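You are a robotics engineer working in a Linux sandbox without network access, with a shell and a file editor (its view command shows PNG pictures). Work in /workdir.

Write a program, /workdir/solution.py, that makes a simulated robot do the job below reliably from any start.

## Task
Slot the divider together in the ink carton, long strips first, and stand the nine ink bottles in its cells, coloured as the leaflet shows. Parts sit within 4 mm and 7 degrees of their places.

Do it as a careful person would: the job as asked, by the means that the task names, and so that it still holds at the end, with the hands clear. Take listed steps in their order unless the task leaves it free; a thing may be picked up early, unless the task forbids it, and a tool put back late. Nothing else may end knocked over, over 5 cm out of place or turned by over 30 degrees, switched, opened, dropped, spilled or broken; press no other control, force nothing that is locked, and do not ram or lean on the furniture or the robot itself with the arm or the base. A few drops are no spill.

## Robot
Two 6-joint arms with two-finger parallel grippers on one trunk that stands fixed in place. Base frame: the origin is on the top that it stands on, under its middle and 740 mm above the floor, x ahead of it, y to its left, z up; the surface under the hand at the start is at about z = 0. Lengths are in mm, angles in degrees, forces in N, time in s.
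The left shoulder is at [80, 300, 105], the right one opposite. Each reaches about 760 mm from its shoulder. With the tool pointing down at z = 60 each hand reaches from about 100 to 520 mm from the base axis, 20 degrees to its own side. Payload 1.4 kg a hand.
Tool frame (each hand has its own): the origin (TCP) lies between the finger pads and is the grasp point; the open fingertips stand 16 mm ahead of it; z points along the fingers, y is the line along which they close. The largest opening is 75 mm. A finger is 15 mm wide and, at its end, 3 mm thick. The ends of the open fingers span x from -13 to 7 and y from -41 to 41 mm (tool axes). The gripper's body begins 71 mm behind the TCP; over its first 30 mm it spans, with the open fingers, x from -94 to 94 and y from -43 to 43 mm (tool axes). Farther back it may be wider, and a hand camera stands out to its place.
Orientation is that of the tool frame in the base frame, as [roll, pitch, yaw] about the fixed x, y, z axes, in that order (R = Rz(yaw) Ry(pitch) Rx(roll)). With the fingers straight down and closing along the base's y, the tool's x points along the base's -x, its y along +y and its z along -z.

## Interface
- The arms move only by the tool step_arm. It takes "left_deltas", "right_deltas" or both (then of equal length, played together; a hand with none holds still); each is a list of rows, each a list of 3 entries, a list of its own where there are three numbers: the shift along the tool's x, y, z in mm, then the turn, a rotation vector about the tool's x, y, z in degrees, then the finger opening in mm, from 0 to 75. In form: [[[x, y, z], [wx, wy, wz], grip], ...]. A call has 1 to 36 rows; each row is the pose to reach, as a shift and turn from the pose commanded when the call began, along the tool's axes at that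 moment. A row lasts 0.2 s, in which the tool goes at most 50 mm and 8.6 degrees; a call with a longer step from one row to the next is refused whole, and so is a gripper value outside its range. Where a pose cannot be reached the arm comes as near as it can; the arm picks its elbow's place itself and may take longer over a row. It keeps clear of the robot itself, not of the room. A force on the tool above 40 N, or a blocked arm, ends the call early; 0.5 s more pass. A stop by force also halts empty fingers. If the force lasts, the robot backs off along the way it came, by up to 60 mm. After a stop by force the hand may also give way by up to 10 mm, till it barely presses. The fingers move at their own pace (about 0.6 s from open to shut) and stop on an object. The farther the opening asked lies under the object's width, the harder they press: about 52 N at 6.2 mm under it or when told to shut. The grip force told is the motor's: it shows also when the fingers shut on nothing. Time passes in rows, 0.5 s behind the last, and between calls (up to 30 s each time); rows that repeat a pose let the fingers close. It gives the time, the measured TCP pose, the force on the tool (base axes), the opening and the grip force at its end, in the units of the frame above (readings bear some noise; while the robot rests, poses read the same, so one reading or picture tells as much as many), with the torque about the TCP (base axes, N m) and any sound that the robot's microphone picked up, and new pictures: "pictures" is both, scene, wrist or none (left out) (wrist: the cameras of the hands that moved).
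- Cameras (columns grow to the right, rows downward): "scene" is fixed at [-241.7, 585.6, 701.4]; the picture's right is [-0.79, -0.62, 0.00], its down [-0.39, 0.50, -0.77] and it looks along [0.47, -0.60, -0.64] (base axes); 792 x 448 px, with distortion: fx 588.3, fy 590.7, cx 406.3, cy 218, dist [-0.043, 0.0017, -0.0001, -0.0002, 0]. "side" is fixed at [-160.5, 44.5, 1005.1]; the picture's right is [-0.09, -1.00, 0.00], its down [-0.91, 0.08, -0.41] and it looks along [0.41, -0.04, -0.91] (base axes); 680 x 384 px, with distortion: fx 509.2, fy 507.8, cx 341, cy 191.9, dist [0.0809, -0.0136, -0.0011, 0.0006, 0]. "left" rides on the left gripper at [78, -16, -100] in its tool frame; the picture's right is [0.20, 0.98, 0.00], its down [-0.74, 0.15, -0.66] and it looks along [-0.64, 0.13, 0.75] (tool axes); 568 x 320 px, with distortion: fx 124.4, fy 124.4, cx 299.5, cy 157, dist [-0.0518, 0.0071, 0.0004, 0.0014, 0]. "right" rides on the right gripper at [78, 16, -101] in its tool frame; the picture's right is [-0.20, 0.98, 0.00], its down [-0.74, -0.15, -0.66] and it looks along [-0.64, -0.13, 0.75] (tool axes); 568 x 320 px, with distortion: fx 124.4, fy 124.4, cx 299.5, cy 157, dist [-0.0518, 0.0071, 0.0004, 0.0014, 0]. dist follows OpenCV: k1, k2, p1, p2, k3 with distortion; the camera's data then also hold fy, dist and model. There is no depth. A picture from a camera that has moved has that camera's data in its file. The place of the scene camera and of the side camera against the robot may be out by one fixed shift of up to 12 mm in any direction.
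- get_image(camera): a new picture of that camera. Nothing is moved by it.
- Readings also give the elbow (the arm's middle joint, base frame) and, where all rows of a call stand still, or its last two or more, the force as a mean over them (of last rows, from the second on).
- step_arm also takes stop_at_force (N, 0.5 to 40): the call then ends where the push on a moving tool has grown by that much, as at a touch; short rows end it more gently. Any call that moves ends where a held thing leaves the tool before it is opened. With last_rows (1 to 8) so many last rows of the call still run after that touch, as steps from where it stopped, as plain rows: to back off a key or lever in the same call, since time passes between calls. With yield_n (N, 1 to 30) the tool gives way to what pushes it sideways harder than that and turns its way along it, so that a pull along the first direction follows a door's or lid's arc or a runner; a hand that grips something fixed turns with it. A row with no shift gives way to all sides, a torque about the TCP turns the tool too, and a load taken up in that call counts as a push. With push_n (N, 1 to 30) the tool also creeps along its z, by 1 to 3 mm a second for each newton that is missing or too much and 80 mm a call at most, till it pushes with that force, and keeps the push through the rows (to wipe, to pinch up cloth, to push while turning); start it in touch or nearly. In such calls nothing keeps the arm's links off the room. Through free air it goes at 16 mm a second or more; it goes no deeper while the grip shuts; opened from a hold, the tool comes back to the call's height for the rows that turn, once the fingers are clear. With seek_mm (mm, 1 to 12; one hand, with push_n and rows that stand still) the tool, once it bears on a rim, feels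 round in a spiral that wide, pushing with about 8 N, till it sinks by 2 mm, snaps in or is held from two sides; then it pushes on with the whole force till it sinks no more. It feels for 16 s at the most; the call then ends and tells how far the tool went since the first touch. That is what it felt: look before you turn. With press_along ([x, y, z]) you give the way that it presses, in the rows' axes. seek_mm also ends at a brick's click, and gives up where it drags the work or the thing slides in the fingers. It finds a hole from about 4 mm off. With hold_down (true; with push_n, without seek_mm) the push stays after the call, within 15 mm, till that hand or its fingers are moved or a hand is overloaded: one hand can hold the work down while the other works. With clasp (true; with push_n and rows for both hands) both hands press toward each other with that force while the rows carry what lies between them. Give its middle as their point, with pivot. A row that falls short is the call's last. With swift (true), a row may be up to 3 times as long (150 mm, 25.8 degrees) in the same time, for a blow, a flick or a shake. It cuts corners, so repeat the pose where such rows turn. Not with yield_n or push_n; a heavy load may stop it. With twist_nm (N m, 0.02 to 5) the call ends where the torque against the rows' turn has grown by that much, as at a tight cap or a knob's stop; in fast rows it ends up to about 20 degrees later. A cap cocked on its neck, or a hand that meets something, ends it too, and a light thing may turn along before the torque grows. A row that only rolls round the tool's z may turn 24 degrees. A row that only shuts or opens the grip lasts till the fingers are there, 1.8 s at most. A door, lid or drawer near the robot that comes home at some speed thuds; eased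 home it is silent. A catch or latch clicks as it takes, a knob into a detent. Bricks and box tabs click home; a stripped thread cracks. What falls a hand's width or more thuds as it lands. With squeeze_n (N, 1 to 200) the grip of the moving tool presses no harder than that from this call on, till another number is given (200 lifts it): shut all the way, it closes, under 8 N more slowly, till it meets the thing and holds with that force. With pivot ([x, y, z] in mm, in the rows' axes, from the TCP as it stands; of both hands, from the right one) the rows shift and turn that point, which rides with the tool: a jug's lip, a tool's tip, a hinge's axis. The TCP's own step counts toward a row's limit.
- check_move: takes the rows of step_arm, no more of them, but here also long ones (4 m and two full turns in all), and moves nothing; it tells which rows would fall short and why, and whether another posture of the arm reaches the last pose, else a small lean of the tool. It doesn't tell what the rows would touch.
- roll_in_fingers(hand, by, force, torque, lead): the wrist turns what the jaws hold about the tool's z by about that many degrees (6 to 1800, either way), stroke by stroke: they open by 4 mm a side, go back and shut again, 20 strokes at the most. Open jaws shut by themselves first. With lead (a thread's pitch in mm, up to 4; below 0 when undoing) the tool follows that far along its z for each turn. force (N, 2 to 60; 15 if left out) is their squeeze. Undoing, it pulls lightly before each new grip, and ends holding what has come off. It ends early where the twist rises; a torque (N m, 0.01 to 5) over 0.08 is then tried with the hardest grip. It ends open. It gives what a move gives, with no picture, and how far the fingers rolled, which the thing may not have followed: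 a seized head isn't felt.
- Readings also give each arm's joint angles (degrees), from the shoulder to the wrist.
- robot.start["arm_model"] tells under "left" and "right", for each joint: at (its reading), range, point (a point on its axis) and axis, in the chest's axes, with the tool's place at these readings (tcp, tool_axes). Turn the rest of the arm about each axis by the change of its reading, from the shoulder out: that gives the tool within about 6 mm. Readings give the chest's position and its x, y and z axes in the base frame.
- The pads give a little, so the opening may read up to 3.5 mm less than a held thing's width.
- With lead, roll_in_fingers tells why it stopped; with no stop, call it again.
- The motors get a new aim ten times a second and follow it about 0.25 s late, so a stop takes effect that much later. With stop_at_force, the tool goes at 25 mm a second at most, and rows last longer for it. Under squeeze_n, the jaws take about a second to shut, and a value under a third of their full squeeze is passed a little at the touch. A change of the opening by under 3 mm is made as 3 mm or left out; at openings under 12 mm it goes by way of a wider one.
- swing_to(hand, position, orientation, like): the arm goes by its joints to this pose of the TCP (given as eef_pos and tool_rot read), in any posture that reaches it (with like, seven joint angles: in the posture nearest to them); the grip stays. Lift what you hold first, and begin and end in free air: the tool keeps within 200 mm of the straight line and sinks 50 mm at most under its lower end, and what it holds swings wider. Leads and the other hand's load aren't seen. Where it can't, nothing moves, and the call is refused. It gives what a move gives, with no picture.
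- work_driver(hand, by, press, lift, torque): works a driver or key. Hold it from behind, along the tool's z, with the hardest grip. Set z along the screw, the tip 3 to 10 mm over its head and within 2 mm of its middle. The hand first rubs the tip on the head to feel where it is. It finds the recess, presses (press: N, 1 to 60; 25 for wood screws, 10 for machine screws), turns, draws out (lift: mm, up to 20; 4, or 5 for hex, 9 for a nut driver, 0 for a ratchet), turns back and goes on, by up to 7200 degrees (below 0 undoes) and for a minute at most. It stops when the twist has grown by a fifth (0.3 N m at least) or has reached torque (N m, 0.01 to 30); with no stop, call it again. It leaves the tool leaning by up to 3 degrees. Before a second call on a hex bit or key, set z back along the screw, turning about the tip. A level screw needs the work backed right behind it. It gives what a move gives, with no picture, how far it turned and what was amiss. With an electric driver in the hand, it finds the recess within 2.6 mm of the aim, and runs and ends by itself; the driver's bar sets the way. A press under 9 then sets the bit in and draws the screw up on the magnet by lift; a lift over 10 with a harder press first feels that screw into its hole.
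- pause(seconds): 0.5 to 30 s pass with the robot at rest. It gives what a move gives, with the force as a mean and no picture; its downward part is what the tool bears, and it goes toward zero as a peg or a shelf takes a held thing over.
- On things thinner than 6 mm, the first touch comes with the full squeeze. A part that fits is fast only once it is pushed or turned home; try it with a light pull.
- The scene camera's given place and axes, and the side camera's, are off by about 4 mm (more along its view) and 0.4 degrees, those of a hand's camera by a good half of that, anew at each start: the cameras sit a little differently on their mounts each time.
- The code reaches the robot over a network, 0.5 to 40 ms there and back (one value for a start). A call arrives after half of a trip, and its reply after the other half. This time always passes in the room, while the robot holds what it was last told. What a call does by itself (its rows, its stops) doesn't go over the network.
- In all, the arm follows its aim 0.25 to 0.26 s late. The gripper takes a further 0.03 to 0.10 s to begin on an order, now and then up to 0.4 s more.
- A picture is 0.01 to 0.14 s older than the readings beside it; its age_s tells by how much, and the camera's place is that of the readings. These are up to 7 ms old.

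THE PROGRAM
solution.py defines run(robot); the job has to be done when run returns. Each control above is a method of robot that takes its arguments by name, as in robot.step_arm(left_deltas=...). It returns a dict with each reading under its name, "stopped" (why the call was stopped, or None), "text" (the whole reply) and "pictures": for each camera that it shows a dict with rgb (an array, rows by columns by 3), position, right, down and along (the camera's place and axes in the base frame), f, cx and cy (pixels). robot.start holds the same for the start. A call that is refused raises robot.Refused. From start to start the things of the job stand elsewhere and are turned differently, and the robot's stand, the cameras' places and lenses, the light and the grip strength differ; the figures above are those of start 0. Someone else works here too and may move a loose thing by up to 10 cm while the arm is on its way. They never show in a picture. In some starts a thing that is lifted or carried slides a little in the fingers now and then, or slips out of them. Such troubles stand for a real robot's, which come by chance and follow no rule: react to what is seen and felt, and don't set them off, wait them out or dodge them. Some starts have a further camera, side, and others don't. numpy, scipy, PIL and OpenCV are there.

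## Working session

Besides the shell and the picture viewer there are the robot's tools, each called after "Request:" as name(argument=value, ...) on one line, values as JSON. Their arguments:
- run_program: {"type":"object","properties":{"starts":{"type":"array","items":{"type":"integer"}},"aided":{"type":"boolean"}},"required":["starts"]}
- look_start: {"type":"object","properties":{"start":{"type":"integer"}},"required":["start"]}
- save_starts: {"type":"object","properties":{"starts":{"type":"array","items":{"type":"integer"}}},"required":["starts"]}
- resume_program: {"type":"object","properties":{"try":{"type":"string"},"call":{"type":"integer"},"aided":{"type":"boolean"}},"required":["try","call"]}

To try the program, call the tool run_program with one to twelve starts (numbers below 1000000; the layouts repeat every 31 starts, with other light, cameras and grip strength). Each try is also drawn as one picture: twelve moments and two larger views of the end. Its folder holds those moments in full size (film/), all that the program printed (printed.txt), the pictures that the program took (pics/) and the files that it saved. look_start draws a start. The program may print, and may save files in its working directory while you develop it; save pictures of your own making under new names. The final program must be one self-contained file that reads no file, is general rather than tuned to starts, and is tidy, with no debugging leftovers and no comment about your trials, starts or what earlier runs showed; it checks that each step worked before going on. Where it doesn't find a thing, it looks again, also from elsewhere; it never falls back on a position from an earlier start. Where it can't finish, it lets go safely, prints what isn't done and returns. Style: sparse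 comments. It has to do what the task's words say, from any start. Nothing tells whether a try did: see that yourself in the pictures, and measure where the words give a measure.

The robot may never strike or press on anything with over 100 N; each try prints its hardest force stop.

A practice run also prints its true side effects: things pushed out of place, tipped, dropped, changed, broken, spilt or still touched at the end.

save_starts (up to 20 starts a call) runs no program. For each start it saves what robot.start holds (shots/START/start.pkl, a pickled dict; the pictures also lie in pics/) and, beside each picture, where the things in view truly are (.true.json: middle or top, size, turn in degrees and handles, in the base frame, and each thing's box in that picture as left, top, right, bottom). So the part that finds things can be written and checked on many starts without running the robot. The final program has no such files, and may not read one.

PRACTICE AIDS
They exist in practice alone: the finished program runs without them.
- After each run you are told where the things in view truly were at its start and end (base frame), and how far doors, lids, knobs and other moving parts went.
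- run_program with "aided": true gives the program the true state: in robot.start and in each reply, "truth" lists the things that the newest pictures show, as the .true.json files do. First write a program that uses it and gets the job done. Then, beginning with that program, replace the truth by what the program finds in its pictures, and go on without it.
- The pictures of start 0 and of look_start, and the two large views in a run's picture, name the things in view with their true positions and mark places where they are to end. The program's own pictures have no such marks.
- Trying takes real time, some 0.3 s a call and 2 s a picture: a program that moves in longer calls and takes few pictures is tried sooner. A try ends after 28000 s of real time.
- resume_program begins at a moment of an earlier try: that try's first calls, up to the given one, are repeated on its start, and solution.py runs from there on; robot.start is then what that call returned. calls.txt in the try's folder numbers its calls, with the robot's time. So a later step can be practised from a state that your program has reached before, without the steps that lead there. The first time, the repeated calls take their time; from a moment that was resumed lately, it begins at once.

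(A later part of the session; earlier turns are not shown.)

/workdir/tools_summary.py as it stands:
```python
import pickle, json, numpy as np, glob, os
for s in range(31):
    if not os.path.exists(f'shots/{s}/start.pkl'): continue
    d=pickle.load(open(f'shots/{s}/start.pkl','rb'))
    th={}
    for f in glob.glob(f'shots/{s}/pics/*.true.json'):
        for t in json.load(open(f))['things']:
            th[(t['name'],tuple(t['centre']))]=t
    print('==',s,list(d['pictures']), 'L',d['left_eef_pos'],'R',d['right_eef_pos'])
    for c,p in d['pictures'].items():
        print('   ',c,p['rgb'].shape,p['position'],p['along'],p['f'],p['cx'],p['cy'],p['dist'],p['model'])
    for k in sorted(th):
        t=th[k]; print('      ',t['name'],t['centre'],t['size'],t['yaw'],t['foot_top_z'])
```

```bash
cd /workdir; mkdir -p dev; mv tools_summary.py dev/; cat > dev/common.py <<'E'
import pickle, json, numpy as np, glob, os, cv2
def load(s):
    d=pickle.load(open(f'/workdir/shots/{s}/start.pkl','rb'))
    th={}
    for f in glob.glob(f'/workdir/shots/{s}/pics/*.true.json'):
        for t in json.load(open(f))['things']:
            th[(t['name'],tuple(t['centre']))]=t
    return d,[th[k] for k in sorted(th)]
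E
cat > dev/sum2.py <<'E'
from common import *
for s in range(31):
    d,th=load(s)
    g=lambda n:[t for t in th if n in t['name']]
    c=[t for t in th if t['name']=='ink carton'][0]
    st=g('divider')
    sc=np.mean([t['centre'] for t in st],0)
    b=np.array([t['centre'][:2] for t in g('bottle')])
    lf=g('leaflet')
    cols=''.join(sorted(t['name'][0] for t in g('bottle')))
    am=d['arm_model']
    print(s,len(d['pictures']),'L',np.round(d['left_eef_pos']).astype(int),'R',np.round(d['right_eef_pos']).astype(int),'C',c['centre'][:2],c['yaw'],c['size'][:2],'S',sc[:2].round(),st[0]['yaw'],cols,'bx',b[:,0].min(),b[:,0].max(),'by',b[:,1].min(),b[:,1].max(),[(t['centre'],t['yaw']) for t in lf], am['left']['point'][0][:2],am['right']['point'][0][:2], d['chest position'][2])
E
cd dev; python3 sum2.py | sed 's/\.0\b//g'
```

```text
0 4 L [398 294 116] R [ 398 -294  123] C [249, 81] -94 [163, 145] S [268. 288.] -73 bbggggrry bx 72 379 by -352 61 [] [60, 300] [60, -300] 105
1 4 L [398 295 129] R [ 398 -295  123] C [290, -3] 27 [163, 145] S [255. 239.] -119 bbggggrry bx -45 439 by -391 23 [] [60, 300] [60, -300] 105.3
2 4 L [397 295 114] R [ 186 -630  118] C [372, -244] -83 [163, 145] S [260. -47.] -62 bbggggrry bx 62 505 by -584 -250 [] [60, 300] [60, -300] 105.2
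3 4 L [398 295 115] R [ 186 -629  118] C [399, -240] 79 [163, 145] S [322. -39.] -109 bbggggrry bx 202 572 by -599 -187 [] [60, 300] [60, -300] 105.2
4 4 L [398 294 114] R [ 187 -629  118] C [357, -236] -86 [163, 145] S [286. -36.] -106 bbggggrry bx 147 483 by -561 -179 [] [60, 300] [60, -300] 105
5 4 L [398 294 114] R [ 159 -540  128] C [423, -256] -80 [163, 145] S [376. -68.] -99 bbggggrry bx 214 584 by -593 -33 [] [60, 300] [60, -300] 105
6 4 L [397 295 114] R [ 398 -295  122] C [320, 184] -92 [163, 145] S [341. 366.] -99 bbggggrry bx 81 424 by -209 256 [([546, 206, 133], -90)] [60, 300] [60, -300] 104.9
7 4 L [398 295 119] R [ 398 -295  126] C [229, -291] 22 [163, 145] S [264. -66.] -66 bbggggrry bx 73 502 by -679 -240 [] [60, 300] [60, -300] 105.1
8 4 L [397 295 115] R [ 187 -630  118] C [367, -256] -91 [163, 145] S [400. -51.] -114 bbggggrry bx 144 492 by -618 -145 [] [60, 300] [60, -300] 105.1
9 4 L [396 294 115] R [ 398 -294  122] C [258, 50] -90 [163, 145] S [274. 282.] -98 bbggggrry bx 115 449 by -271 117 [] [60, 300] [60, -300] 105
10 4 L [397 294 118] R [ 156 -534  123] C [316, -272] -89 [163, 145] S [378. -38.] -99 bbggggrry bx 102 484 by -567 -119 [] [60, 300] [60, -300] 105
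11 4 L [398 294 117] R [ 399 -294  124] C [246, 55] -94 [163, 145] S [247. 273.] -59 bbggggrry bx 73 368 by -293 142 [] [60, 300] [60, -300] 105.1
12 4 L [398 295 109] R [ 187 -630  117] C [364, -232] -93 [163, 145] S [379. -19.] -88 bbggggrry bx 157 535 by -594 -32 [] [60, 300] [60, -300] 104.9
13 4 L [397 294 115] R [ 398 -294  123] C [408, -355] 83 [163, 145] S [304. -16.] -106 bbggggrry bx 128 622 by -616 -137 [] [60, 300] [60, -300] 105.1
14 4 L [397 294 114] R [ 398 -294  122] C [244, -81] -79 [163, 145] S [276. 152.] -86 bbggggrry bx 63 406 by -389 83 [] [60, 300] [60, -300] 105
15 4 L [398 294 116] R [ 397 -295  123] C [261, 26] 0 [163, 145] S [306. 217.] -78 bbggggrry bx -25 476 by -305 93 [] [60, 300] [60, -300] 105.1
16 4 L [398 294 121] R [ 157 -538  125] C [365, -235] -101 [163, 145] S [376. -28.] -69 bbggggrry bx 160 497 by -616 -186 [] [60, 300] [60, -300] 105
17 4 L [397 295 115] R [ 186 -630  118] C [336, -235] -93 [163, 145] S [314. -37.] -112 bbggggrry bx 126 484 by -613 -304 [] [60, 300] [60, -300] 104.9
18 4 L [397 294 115] R [ 398 -295  122] C [214, -162] -103 [163, 145] S [285.  70.] -84 bbggggrry bx 47 495 by -459 65 [] [60, 300] [60, -300] 104.9
19 4 L [398 295 118] R [ 158 -539  124] C [363, -237] -92 [163, 145] S [384.  -9.] -81 bbggggrry bx 175 490 by -575 -147 [] [60, 300] [60, -300] 105
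20 4 L [397 295 114] R [ 398 -294  122] C [199, 170] 168 [163, 145] S [219. 370.] -126 bbggggrry bx 57 466 by -272 280 [([559, 161, 133], -86)] [60, 300] [60, -300] 104.9
21 4 L [397 295 114] R [ 187 -630  117] C [398, -243] -90 [163, 145] S [322. -25.] -127 bbggggrry bx 166 508 by -610 -208 [] [60, 300] [60, -300] 104.9
22 4 L [398 294 115] R [ 398 -294  122] C [318, 159] 178 [163, 145] S [282. 350.] -102 bbggggrry bx 94 482 by -223 179 [([542, 157, 133], -91)] [60, 300] [60, -300] 104.9
23 4 L [397 294 114] R [ 398 -295  122] C [221, -38] 176 [163, 145] S [306. 218.] -123 bbggggrry bx -25 390 by -307 100 [] [60, 300] [60, -300] 104.9
24 4 L [398 294 114] R [ 186 -630  117] C [295, -219] -86 [163, 145] S [313. -21.] -114 bbggggrry bx 204 491 by -598 -150 [] [60, 300] [60, -300] 104.9
25 4 L [397 295 115] R [ 187 -629  118] C [418, -231] 83 [163, 145] S [268. -20.] -128 bbggggrry bx 168 570 by -616 -307 [] [60, 300] [60, -300] 104.9
26 4 L [398 295 114] R [ 187 -629  118] C [396, -313] 177 [163, 145] S [ 275. -146.] -93 bbggggrry bx 131 605 by -752 -272 [] [60, 300] [60, -300] 105.1
27 4 L [397 294 114] R [ 398 -294  122] C [284, -248] 90 [163, 145] S [310.  -6.] -83 bbggggrry bx 172 529 by -656 -132 [] [60, 300] [60, -300] 104.9
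28 4 L [398 295 115] R [ 186 -629  118] C [414, -388] 177 [163, 145] S [ 326. -127.] -79 bbggggrry bx 110 478 by -691 -272 [] [60, 300] [60, -300] 105.1
29 4 L [398 294 114] R [ 398 -295  122] C [250, 51] -90 [163, 145] S [318. 234.] -108 bbggggrry bx 23 403 by -345 192 [] [60, 300] [60, -300] 105
30 4 L [398 295 109] R [ 398 -294  123] C [250, -7] -3 [163, 145] S [319. 244.] -64 bbggggrry bx 40 384 by -327 78 [] [60, 300] [60, -300] 104.9
```

```bash
cd /workdir/dev; cat > mont.py <<'E'
from common import *
import sys
cam=sys.argv[1]; ss=[int(a) for a in sys.argv[3:]]
ims=[]
for s in ss:
    d,_=load(s)
    im=d['pictures'][cam]['rgb'][:,:,::-1].copy()
    cv2.putText(im,str(s),(5,25),0,0.9,(0,255,255),2)
    ims.append(im)
n=int(sys.argv[2])
while len(ims)%n: ims.append(ims[0]*0)
cv2.imwrite('/tmp/m.png',np.vstack([np.hstack(ims[i:i+n]) for i in range(0,len(ims),n)]))
E
python3 mont.py scene 2 1 2 3 4 5 6
```

```text
(no output)
```

View /tmp/m.png

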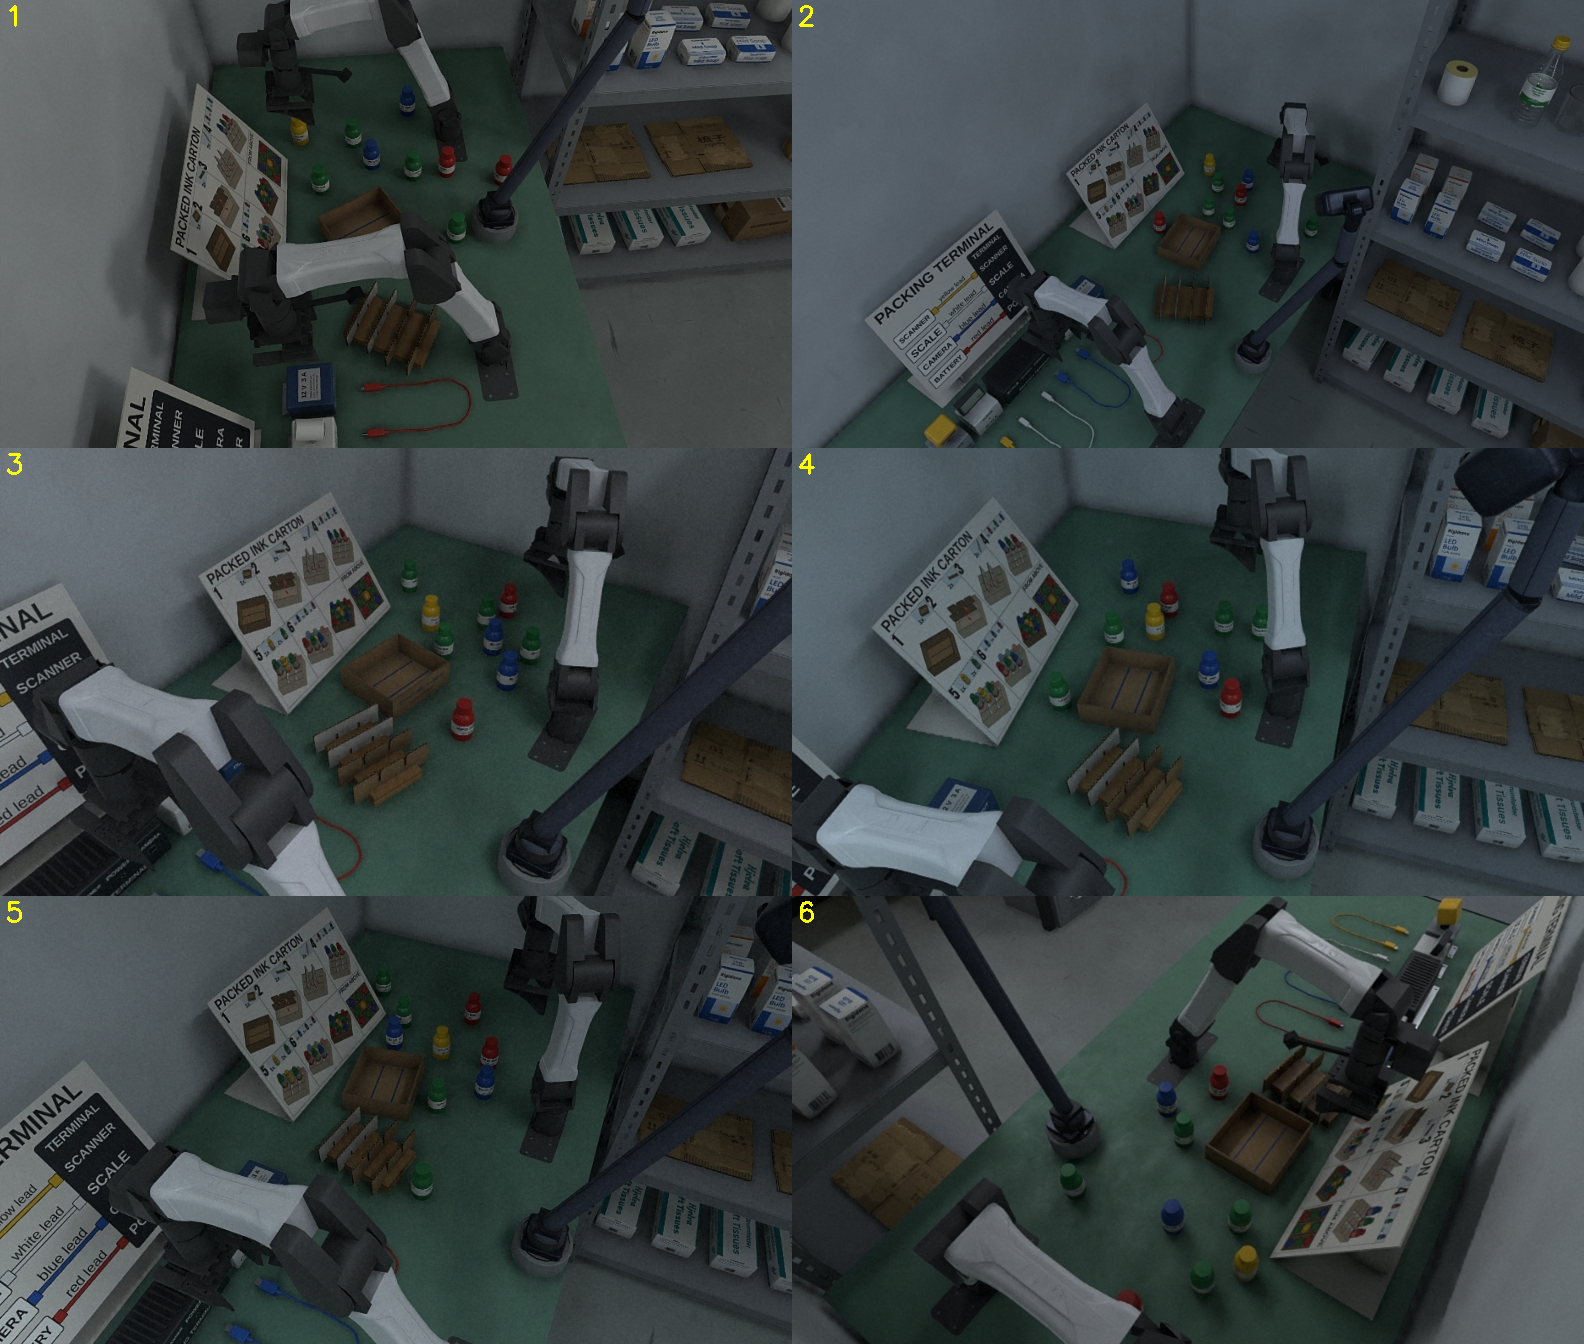

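```bash
cd /workdir/dev; cat > z.py <<'E'
from common import *
d,_=load(0)
a=d['pictures']['side']['rgb'][0:140,240:470,::-1]
a=cv2.resize(np.clip(a*1.7,0,255).astype(np.uint8),None,fx=5,fy=5,interpolation=cv2.INTER_CUBIC)
cv2.imwrite('/tmp/m.png',a)
E
python3 z.py
```

```text
(no output)
```

View /tmp/m.png

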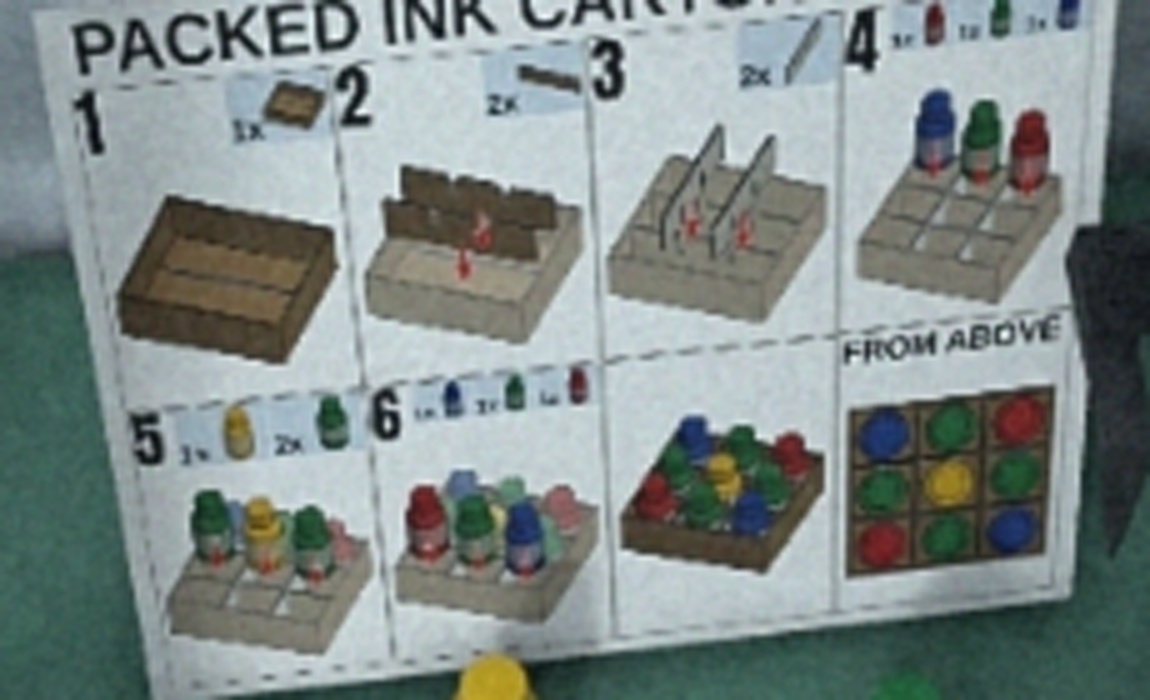

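Request:
look_start(start=9)

```text
time_s: 0.0
left_eef_pos: [396.4, 294.1, 115.4]
left_tool_rot: [-179.3, -0.9, -179.6]
left_wrist_force: [0.4, -0.6, -0.6]
left_moment: [-0.03, 0.03, 0.01]
left_grip_width: 75.1
left_grasp_force: 0.1
left_joint angles: [0.5, 25.1, 0.0, 76.2, 79.6, 89.3, 0.9]
left_elbow: [191.9, 299.1, 344.0]
right_eef_pos: [398.4, -294.5, 122.1]
right_tool_rot: [179.3, -1.0, 179.8]
right_wrist_force: [0.7, 0.3, 0.2]
right_moment: [0.05, -0.03, 0.01]
right_grip_width: 75.1
right_grasp_force: 0.0
right_joint angles: [0.5, 25.9, 0.0, 73.5, 81.6, 89.3, 0.7]
right_elbow: [195.1, -299.0, 343.0]
chest position: [0.1, -0.1, 105.0]
chest axes: [[1.0, 0.0, 0.0], [0.0, 1.0, 0.0], [0.0, 0.0, 1.0]]
pictures: runs/003_start9/pics/000_scene.png, runs/003_start9/pics/000_right.png, runs/003_start9/pics/000_left.png, runs/003_start9/pics/000_side.png
```

```bash
cd /workdir/dev; cat > z.py <<'E'
from common import *
import sys
ims=[]
for s in range(0,31):
    d,_=load(s)
    im=d['pictures']['side']['rgb'][:,:,::-1]
    im=np.clip(im*(110/im.mean())*0.9,0,255).astype(np.uint8)
    im=im.copy(); cv2.putText(im,str(s),(5,25),0,0.9,(0,255,255),2)
    ims.append(im)
ims.append(ims[0]*0);ims.append(ims[0]*0)
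cv2.imwrite('/tmp/m.png',np.vstack([np.hstack(ims[i:i+3]) for i in range(1,13,3)]))
E
python3 z.py
```

```text
(no output)
```

View /tmp/m.png

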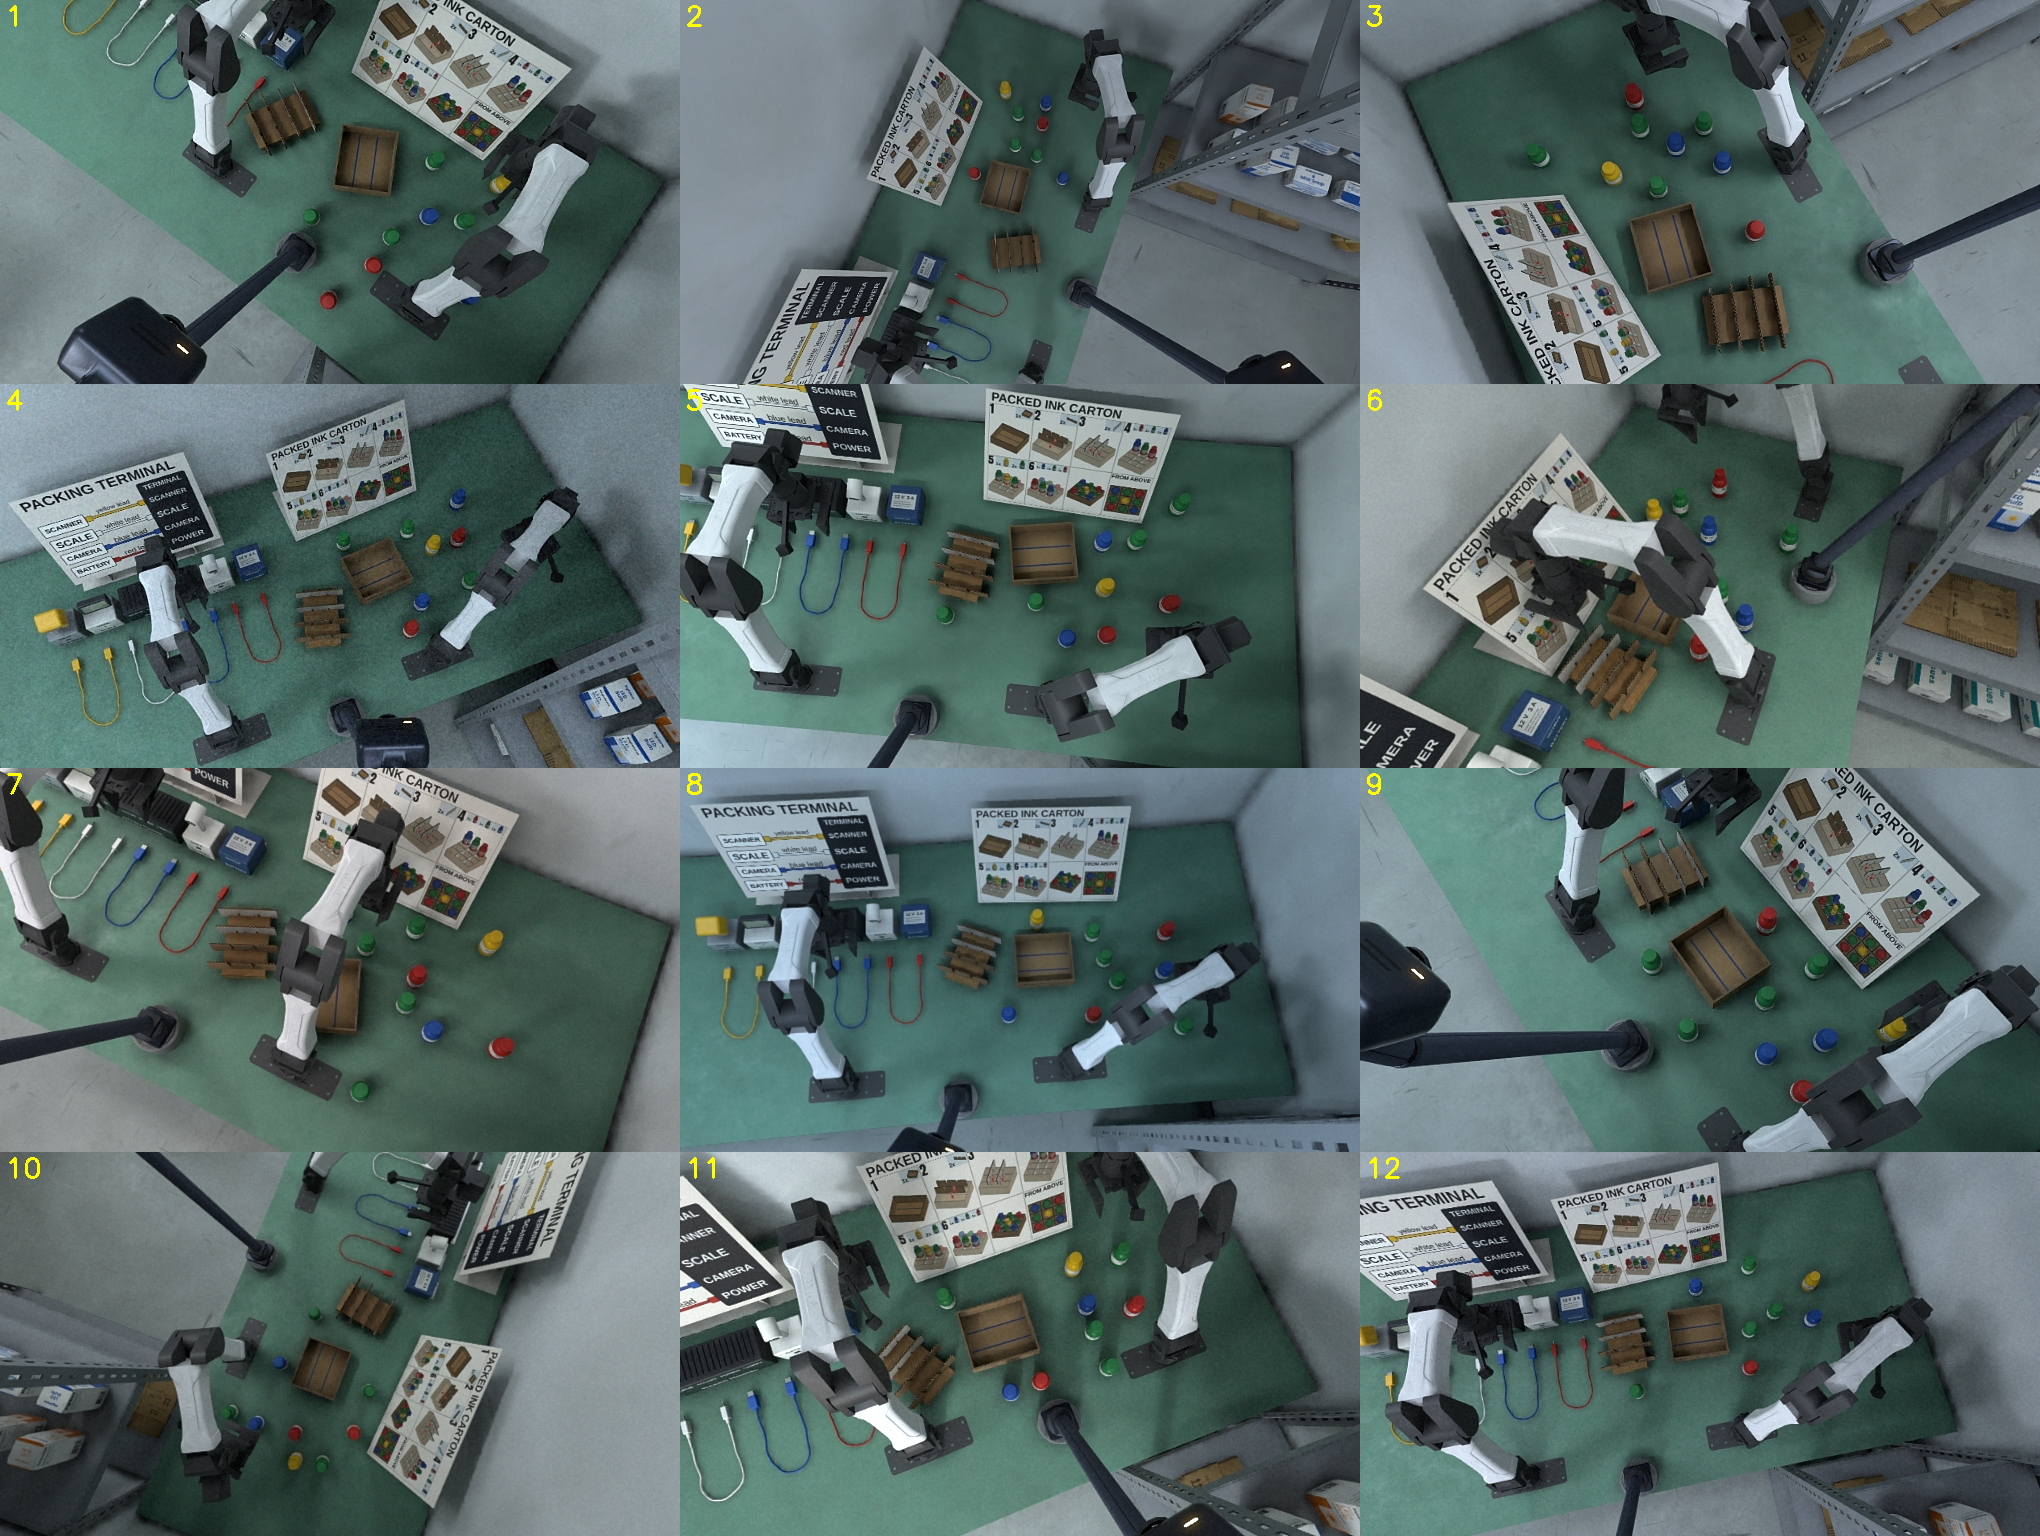

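View /workdir/runs/003_start9/pics/000_side.png

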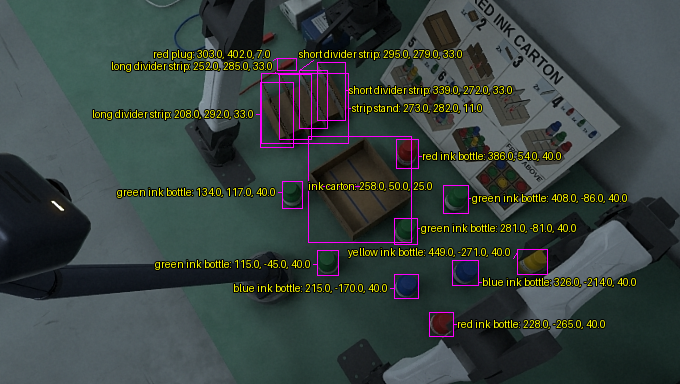

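```bash
cd /workdir; cat > solution.py <<'E'
import numpy as np, pickle, os, time, sys
from scipy.spatial.transform import Rotation as Rot
def run(robot):
    print(os.getcwd(), os.listdir('.'), sys.version, os.cpu_count())
    print([a for a in dir(robot) if not a.startswith('_')])
    log=[robot.start]
    def pose(r,h): return np.array(r[h+'_eef_pos']),Rot.from_euler('xyz',r[h+'_tool_rot'],degrees=True)
    def step(h,rows,**k):
        r=robot.step_arm(**{h+'_deltas':rows},**k); log.append(r)
        print(rows[-1],r['time_s'],r[h+'_eef_pos'],r[h+'_tool_rot'],r[h+'_wrist_force'],r['stopped'])
        return r
    h='left'
    r=step(h,[[[0,0,0],[0,0,0],75]]); print(r['text']); print(r.keys())
    for i in range(3): step(h,[[[0,0,-20],[0,0,0],75]])
    for i in range(6): step(h,[[[1,0,0],[0,0,0],75]])
    for i in range(6): step(h,[[[-1,0,0],[0,0,0],75]])
    for i in range(6): step(h,[[[0,1,0],[0,0,0],75]])
    for i in range(6): step(h,[[[0,-1,0],[0,0,0],75]])
    for i in range(6): step(h,[[[0,0,1],[0,0,0],75]])
    for i in range(6): step(h,[[[0,0,-1],[0,0,0],75]])
    step(h,[[[40*i,0,0],[0,0,0],75] for i in range(1,4)],pictures='wrist')
    step(h,[[[0,0,30*i],[0,0,0],75] for i in range(1,3)],pictures='wrist')
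    step(h,[[[0,-36*i,0],[0,0,0],75] for i in range(1,7)],pictures='wrist')
    print(robot.check_move(left_deltas=[[[0,0,-400],[0,0,0],75]]))
    r=robot.swing_to(hand='left',position=[260,80,100],orientation=[180,0,150]); print(r['text'])
    r=robot.get_image(camera='left'); log.append(r); print(r['text'],r.keys())
    pickle.dump(log,open('log.pkl','wb'))
E
```

```text
(no output)
```

Request:
run_program(starts=[0], aided=true)

```text
start 0: the program ran to its end; ended at 33 s after 46 calls; force stops 0; side effects: none; picture: runs/004_start0/film.png
truly, at the start (base frame, mm): ink carton middle [249.0, 81.0, 25.0], turned -94.0 degrees; long divider strip middle [205.0, 268.0, 33.0], turned -73.0 degrees; short divider strip middle [289.0, 294.0, 33.0], turned -73.0 degrees; long divider strip middle [247.0, 281.0, 33.0], turned -73.0 degrees; short divider strip middle [331.0, 307.0, 33.0], turned -73.0 degrees; red ink bottle middle [155.0, -352.0, 40.0], turned 166.0 degrees; green ink bottle middle [111.0, 61.0, 40.0], turned -39.0 degrees; blue ink bottle middle [270.0, -154.0, 40.0], turned 172.0 degrees; green ink bottle middle [354.0, -168.0, 40.0], turned -59.0 degrees; yellow ink bottle middle [379.0, 2.0, 40.0], turned 78.0 degrees; green ink bottle middle [72.0, -153.0, 40.0], turned -4.0 degrees; blue ink bottle middle [328.0, -330.0, 40.0], turned 88.0 degrees; green ink bottle middle [303.0, -246.0, 40.0], turned -103.0 degrees; red ink bottle middle [187.0, -150.0, 40.0], turned -90.0 degrees; strip stand middle [268.0, 288.0, 11.0], turned -73.0 degrees; red plug middle [303.0, 402.0, 7.0], turned -90.0 degrees
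truly, at the end (base frame, mm): ink carton middle [249.0, 81.0, 25.0], turned -94.0 degrees; long divider strip middle [205.0, 268.0, 33.0], turned -73.0 degrees; short divider strip middle [289.0, 294.0, 33.0], turned -73.0 degrees; long divider strip middle [247.0, 281.0, 33.0], turned -73.0 degrees; short divider strip middle [331.0, 307.0, 33.0], turned -73.0 degrees; red ink bottle middle [155.0, -352.0, 40.0], turned 166.0 degrees; green ink bottle middle [111.0, 61.0, 40.0], turned -39.0 degrees; blue ink bottle middle [270.0, -154.0, 40.0], turned 172.0 degrees; green ink bottle middle [354.0, -168.0, 40.0], turned -59.0 degrees; yellow ink bottle middle [379.0, 2.0, 40.0], turned 78.0 degrees; green ink bottle middle [72.0, -153.0, 40.0], turned -4.0 degrees; blue ink bottle middle [328.0, -330.0, 40.0], turned 88.0 degrees; green ink bottle middle [303.0, -246.0, 40.0], turned -103.0 degrees; red ink bottle middle [187.0, -150.0, 40.0], turned -90.0 degrees; strip stand middle [268.0, 288.0, 11.0], turned -73.0 degrees; ink carton leaflet middle [530.0, -53.0, 133.0], turned -88.0 degrees
, 'foot_top_z': [12.0, 54.0]}, {'name': 'short divider strip', 'centre': [331.0, 307.0, 33.0], 'size': [135.0, 4.0, 42.0], 'yaw': -73.0, 'tilt': 0, 'foot_top_z': [12.0, 54.0]}, {'name': 'red ink bottle', 'centre': [155.0, -352.0, 40.0], 'size': [40.0, 40.0, 79.0], 'yaw': 166.0, 'tilt': 0, 'foot_top_z': [0.0, 79.0]}, {'name': 'green ink bottle', 'centre': [111.0, 61.0, 40.0], 'size': [40.0, 40.0, 79.0], 'yaw': -39.0, 'tilt': 0, 'foot_top_z': [0.0, 79.0]}, {'name': 'blue ink bottle', 'centre': [270.0, -154.0, 40.0], 'size': [40.0, 40.0, 79.0], 'yaw': 172.0, 'tilt': 0, 'foot_top_z': [0.0, 79.0]}, {'name': 'green ink bottle', 'centre': [354.0, -168.0, 40.0], 'size': [40.0, 40.0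, 79.0], 'yaw': -59.0, 'tilt': 0, 'foot_top_z': [0.0, 79.0]}, {'name': 'yellow ink bottle', 'centre': [379.0, 2.0, 40.0], 'size': [40.0, 40.0, 79.0], 'yaw': 78.0, 'tilt': 0, 'foot_top_z': [0.0, 79.0]}, {'name': 'green ink bottle', 'centre': [72.0, -153.0, 40.0], 'size': [40.0, 40.0, 79.0], 'yaw': -4.0, 'tilt': 0, 'foot_top_z': [0.0, 79.0]}, {'name': 'blue ink bottle', 'centre': [328.0, -330.0, 40.0], 'size': [40.0, 40.0, 79.0], 'yaw': 88.0, 'tilt': 0, 'foot_top_z': [0.0, 79.0]}, {'name': 'green ink bottle', 'centre': [303.0, -246.0, 40.0], 'size': [40.0, 40.0, 79.0], 'yaw': -103.0, 'tilt': 0, 'foot_top_z': [0.0, 79.0]}, {'name': 'red ink bottle', 'centre': [187.0, -150.0, 40.0], 'size': [40.0, 40.0, 79.0], 'yaw': -90.0, 'tilt': 0, 'foot_top_z': [0.0, 79.0]}, {'name': 'strip stand', 'centre': [268.0, 288.0, 11.0], 'size': [100.0, 170.0, 22.0], 'yaw': -73.0, 'tilt': 0, 'foot_top_z': [0.0, 22.0]}, {'name': 'ink carton leaflet', 'centre': [530.0, -53.0, 133.0], 'size': [420.0, 193.0, 265.0], 'yaw': -88.0, 'tilt': 0, 'foot_top_z': [0.0, 265.0]}], 'pictures': {}}
time_s: 33.5
left_eef_pos: [256.6, 77.4, 96.2]
left_tool_rot: [-179.3, -0.5, 153.2]
left_wrist_force: [-2.8, 3.5, -2.1]
left_moment: [-0.11, 0.03, 0.03]
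left_grip_width: 75.0
left_grasp_force: 0.1
left_joint angles: [45.4, 14.9, 0.0, 94.3, 71.0, 89.2, 18.6]
left_elbow: [122.1, 237.0, 360.1]
right_eef_pos: [398.5, -294.3, 123.2]
right_tool_rot: [179.3, -0.8, 179.8]
right_wrist_force: [-1.2, -0.4, -0.3]
right_moment: [0.0, 0.01, 0.0]
right_grip_width: 75.0
right_grasp_force: 0.0
right_joint angles: [0.5, 25.7, 0.0, 73.6, 81.5, 89.3, 0.7]
right_elbow: [194.1, -299.1, 343.2]
chest position: [-0.1, 0.2, 105.0]
chest axes: [[1.0, 0.0, 0.0], [0.0, 1.0, 0.0], [0.0, 0.0, 1.0]]
taken dict_keys(['stopped', 'text', 'taken', 'truth', 'pictures'])
```

```bash
cd /workdir; ls runs/004_start0 runs/004_start0/pics; cut -c1-260 runs/004_start0/printed.txt | head -80; head -5 runs/004_start0/calls.txt
```

```text
runs/004_start0:
calls.txt
film
film.png
log.pkl
pics
printed.txt
solution.py

runs/004_start0/pics:
000_left.json
000_left.png
000_right.json
000_right.png
000_scene.json
000_scene.png
000_side.json
000_side.png
046_left.json
046_left.png
047_left.json
047_left.png
049_left.json
049_left.png
052_left.json
052_left.png
/workdir/runs/004_start0 ['.link', 'solution.py', 'printed.txt', 'pics'] 3.13.15 (main, Aug  5 2026, 12:25:43) [GCC 15.3.0] 2
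['Refused', 'start']
[[0, 0, 0], [0, 0, 0], 75] 0.8 [398.0, 294.1, 116.4] [-179.3, -0.6, -179.8] [0.0, 0.6, 0.1] None
time_s: 0.8
left_eef_pos: [398.0, 294.1, 116.4]
left_tool_rot: [-179.3, -0.6, -179.8]
left_wrist_force: [0.0, 0.6, 0.1]
left_mean force: [-0.16, -0.06, -0.35]
left_moment: [0.0, -0.01, 0.01]
left_grip_width: 75.0
left_grasp_force: 0.1
left_joint angles: [0.5, 25.2, 0.0, 75.7, 79.6, 89.2, 0.8]
left_elbow: [193.1, 299.0, 344.0]
right_eef_pos: [398.5, -294.2, 123.2]
right_tool_rot: [179.3, -0.8, 179.8]
right_wrist_force: [0.4, 0.3, 0.0]
right_mean force: [-0.09, 0.21, 0.25]
right_moment: [0.0, -0.02, -0.01]
right_grip_width: 75.0
right_grasp_force: 0.1
right_joint angles: [0.5, 25.7, 0.0, 73.6, 81.5, 89.3, 0.7]
right_elbow: [194.1, -299.1, 343.2]
left joints allow a turn about the tool's z of: [120.0, -120.0]
chest position: [-0.1, 0.2, 105.0]
chest axes: [[1.0, 0.0, 0.0], [0.0, 1.0, 0.0], [0.0, 0.0, 1.0]]
dict_keys(['stopped', 'text', 'time_s', 'left_eef_pos', 'left_tool_rot', 'left_wrist_force', 'left_mean force', 'left_moment', 'left_grip_width', 'left_grasp_force', 'left_joint angles', 'left_elbow', 'right_eef_pos', 'right_tool_rot', 'right_wrist_force', 'ri
[[0, 0, -20], [0, 0, 0], 75] 1.5 [399.7, 293.9, 133.6] [-179.2, 0.2, -179.8] [-4.7, 0.6, -3.1] None
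[[0, 0, -20], [0, 0, 0], 75] 2.2 [398.9, 294.3, 151.7] [-179.2, 0.6, -179.7] [-7.3, 0.6, -4.3] None
[[0, 0, -20], [0, 0, 0], 75] 2.9 [396.5, 294.3, 152.4] [-179.3, 0.1, -179.7] [-4.5, -0.4, -3.7] None
[[1, 0, 0], [0, 0, 0], 75] 3.6 [396.5, 294.3, 152.5] [-179.3, 0.1, -179.7] [-3.6, -0.3, -2.2] None
[[1, 0, 0], [0, 0, 0], 75] 4.4 [396.6, 294.0, 152.5] [-179.3, 0.1, -179.8] [0.0, -0.2, -1.7] None
[[1, 0, 0], [0, 0, 0], 75] 5.1 [396.6, 294.0, 152.5] [-179.3, 0.1, -179.8] [-0.9, 0.8, -1.1] None
[[1, 0, 0], [0, 0, 0], 75] 5.8 [396.6, 294.2, 152.5] [-179.3, 0.1, -179.7] [0.9, -0.4, 0.3] None
[[1, 0, 0], [0, 0, 0], 75] 6.5 [396.6, 294.1, 152.5] [-179.3, 0.1, -179.7] [2.2, -0.7, 1.0] None
[[1, 0, 0], [0, 0, 0], 75] 7.2 [396.2, 294.1, 152.1] [-179.3, 0.0, -179.7] [5.8, 0.0, 3.9] None
[[-1, 0, 0], [0, 0, 0], 75] 8.0 [395.8, 294.5, 151.8] [-179.3, -0.1, -179.7] [0.5, 0.4, -0.5] None
[[-1, 0, 0], [0, 0, 0], 75] 8.7 [395.7, 294.5, 151.8] [-179.3, -0.1, -179.7] [1.0, 0.3, -0.8] None
[[-1, 0, 0], [0, 0, 0], 75] 9.4 [395.6, 294.3, 151.7] [-179.3, -0.1, -179.8] [-4.8, -0.1, -2.8] None
[[-1, 0, 0], [0, 0, 0], 75] 10.1 [395.2, 294.3, 152.0] [-179.3, -0.3, -179.7] [-6.8, 0.1, -4.3] None
[[-1, 0, 0], [0, 0, 0], 75] 10.8 [395.4, 294.7, 152.0] [-179.3, -0.2, -179.7] [-5.2, 0.3, -2.7] None
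[[-1, 0, 0], [0, 0, 0], 75] 11.6 [395.5, 294.5, 152.0] [-179.3, -0.2, -179.7] [-6.5, -0.9, -4.0] None
[[0, 1, 0], [0, 0, 0], 75] 12.3 [396.5, 294.8, 152.6] [-179.3, 0.1, -179.7] [-8.4, -1.5, -4.5] None
[[0, 1, 0], [0, 0, 0], 75] 13.0 [396.6, 295.0, 152.6] [-179.3, 0.1, -179.7] [-4.8, -1.2, -3.0] None
[[0, 1, 0], [0, 0, 0], 75] 13.7 [396.5, 295.9, 152.7] [-179.3, 0.1, -179.5] [-6.1, -0.9, -3.0] None
[[0, 1, 0], [0, 0, 0], 75] 14.4 [396.6, 296.1, 152.7] [-179.3, 0.1, -179.5] [-3.5, -1.5, -2.7] None
[[0, 1, 0], [0, 0, 0], 75] 15.2 [396.7, 297.5, 152.8] [-179.3, 0.1, -179.4] [-5.6, -1.4, -3.4] None
[[0, 1, 0], [0, 0, 0], 75] 15.9 [396.5, 298.5, 152.8] [-179.3, 0.1, -179.4] [-5.6, -1.1, -3.0] None
[[0, -1, 0], [0, 0, 0], 75] 16.6 [396.5, 298.4, 152.8] [-179.3, 0.1, -179.4] [-7.9, -0.5, -3.9] None
[[0, -1, 0], [0, 0, 0], 75] 17.3 [396.7, 297.9, 153.1] [-179.3, 0.1, -179.5] [-6.7, -0.5, -4.2] None
[[0, -1, 0], [0, 0, 0], 75] 18.0 [396.7, 297.6, 153.1] [-179.3, 0.1, -179.5] [-6.6, 0.3, -3.6] None
[[0, -1, 0], [0, 0, 0], 75] 18.8 [396.7, 297.2, 152.7] [-179.3, 0.1, -179.6] [-3.7, -0.4, -2.3] None
[[0, -1, 0], [0, 0, 0], 75] 19.5 [396.7, 296.7, 152.7] [-179.3, 0.1, -179.7] [-6.8, 0.8, -3.7] None
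[[0, -1, 0], [0, 0, 0], 75] 20.2 [396.7, 296.5, 152.8] [-179.3, 0.1, -179.7] [-6.6, -0.2, -4.0] None
[[0, 0, 1], [0, 0, 0], 75] 20.9 [396.8, 296.5, 152.9] [-179.3, 0.1, -179.7] [-6.3, 0.9, -3.2] None
[[0, 0, 1], [0, 0, 0], 75] 21.6 [396.9, 296.5, 152.8] [-179.3, 0.2, -179.7] [-5.0, -0.7, -2.5] None
[[0, 0, 1], [0, 0, 0], 75] 22.4 [397.1, 296.5, 152.8] [-179.3, 0.2, -179.7] [-4.0, 0.2, -0.8] None
[[0, 0, 1], [0, 0, 0], 75] 23.1 [397.2, 296.4, 152.7] [-179.3, 0.2, -179.7] [-1.6, 0.8, -0.3] None
[[0, 0, 1], [0, 0, 0], 75] 23.8 [397.8, 296.4, 152.7] [-179.2, 0.3, -179.7] [1.0, 0.9, 2.4] None
[[0, 0, 1], [0, 0, 0], 75] 24.5 [398.1, 296.4, 152.6] [-179.2, 0.4, -179.7] [1.2, 0.2, 2.7] None
[[0, 0, -1], [0, 0, 0], 75] 25.2 [398.1, 296.4, 152.6] [-179.2, 0.4, -179.7] [1.2, 0.9, 2.7] None
[[0, 0, -1], [0, 0, 0], 75] 25.9 [398.0, 296.3, 152.6] [-179.2, 0.4, -179.7] [0.7, 1.0, 1.9] None
[[0, 0, -1], [0, 0, 0], 75] 26.7 [397.9, 296.3, 152.6] [-179.2, 0.4, -179.7] [-1.6, 0.4, 0.6] None
[[0, 0, -1], [0, 0, 0], 75] 27.4 [397.7, 296.3, 152.6] [-179.2, 0.3, -179.7] [-2.6, 0.8, -1.0] None
[[0, 0, -1], [0, 0, 0], 75] 28.1 [397.6, 296.4, 152.7] [-179.3, 0.3, -179.7] [-7.0, 0.4, -4.0] None
[[0, 0, -1], [0, 0, 0], 75] 28.8 [397.6, 296.4, 152.7] [-179.3, 0.3, -179.7] [-7.1, 0.2, -4.2] None
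[[120, 0, 0], [0, 0, 0], 75] 29.9 [278.8, 296.2, 153.8] [-179.3, -1.0, -179.7] [2.6, 0.7, 2.2] None
[[0, 0, 60], [0, 0, 0], 75] 30.9 [272.5, 296.2, 93.8] [-179.3, -2.1, -179.7] [3.2, 0.7, 2.0] None
[[0, -216, 0], [0, 0, 0], 75] 32.6 [277.2, 75.9, 94.0] [-178.1, 0.1, 178.7] [-5.2, 3.9, -2.4] None
{'stopped': None, 'text': 'left hand would fall short: row 1 (row 1: joint 4 at its end (1 is at the shoulder); short by 325.0 mm and 0.0 degrees; no clear posture reaches the last pose from here)', 'left hand would fall short': 'row 1 (row 1: joint 4 at its e
time_s: 33.5
left_eef_pos: [256.6, 77.4, 96.2]
left_tool_rot: [-179.3, -0.5, 153.2]
left_wrist_force: [-2.8, 3.5, -2.1]
left_moment: [-0.11, 0.03, 0.03]
left_grip_width: 75.0
left_grasp_force: 0.1
left_joint angles: [45.4, 14.9, 0.0, 94.3, 71.0, 89.2, 18.6]
left_elbow: [122.1, 237.0, 360.1]
right_eef_pos: [398.5, -294.3, 123.2]
right_tool_rot: [179.3, -0.8, 179.8]
1 0.8 s step_arm
2 1.5 s step_arm
3 2.2 s step_arm
4 2.9 s step_arm
5 3.6 s step_arm
```

```bash
cd /workdir/dev; cat > show.py <<'E'
import cv2,sys,numpy as np
# show.py scale ncols files...
sc=float(sys.argv[1]); n=int(sys.argv[2]); ims=[]
for f in sys.argv[3:]:
    crop=None
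    if ':' in f:
        f,c=f.split(':'); crop=[int(a) for a in c.split(',')]
    im=cv2.imread(f)
    if crop: im=im[crop[1]:crop[3],crop[0]:crop[2]]
    g=min(3,230/np.percentile(im,99.5))
    im=np.clip(im*g,0,255).astype(np.uint8)
    im=cv2.resize(im,None,fx=sc,fy=sc,interpolation=cv2.INTER_CUBIC if sc>=1 else cv2.INTER_AREA)
    cv2.putText(im,f.split('/')[-1][:-4],(3,14),0,0.45,(0,255,255),1)
    ims.append(im)
H=max(i.shape[0] for i in ims);W=max(i.shape[1] for i in ims)
ims=[np.pad(i,((0,H-i.shape[0]),(0,W-i.shape[1]),(0,0))) for i in ims]
while len(ims)%n: ims.append(ims[0]*0)
cv2.imwrite('/tmp/m.png',np.vstack([np.hstack(ims[i:i+n]) for i in range(0,len(ims),n)]))
E
P=../runs/004_start0/pics; python3 show.py 3 2 $P/046_left.png:170,0,430,220 $P/047_left.png:170,0,430,220 $P/049_left.png:170,0,430,220 $P/052_left.png:170,0,430,220
```

```text
(no output)
```

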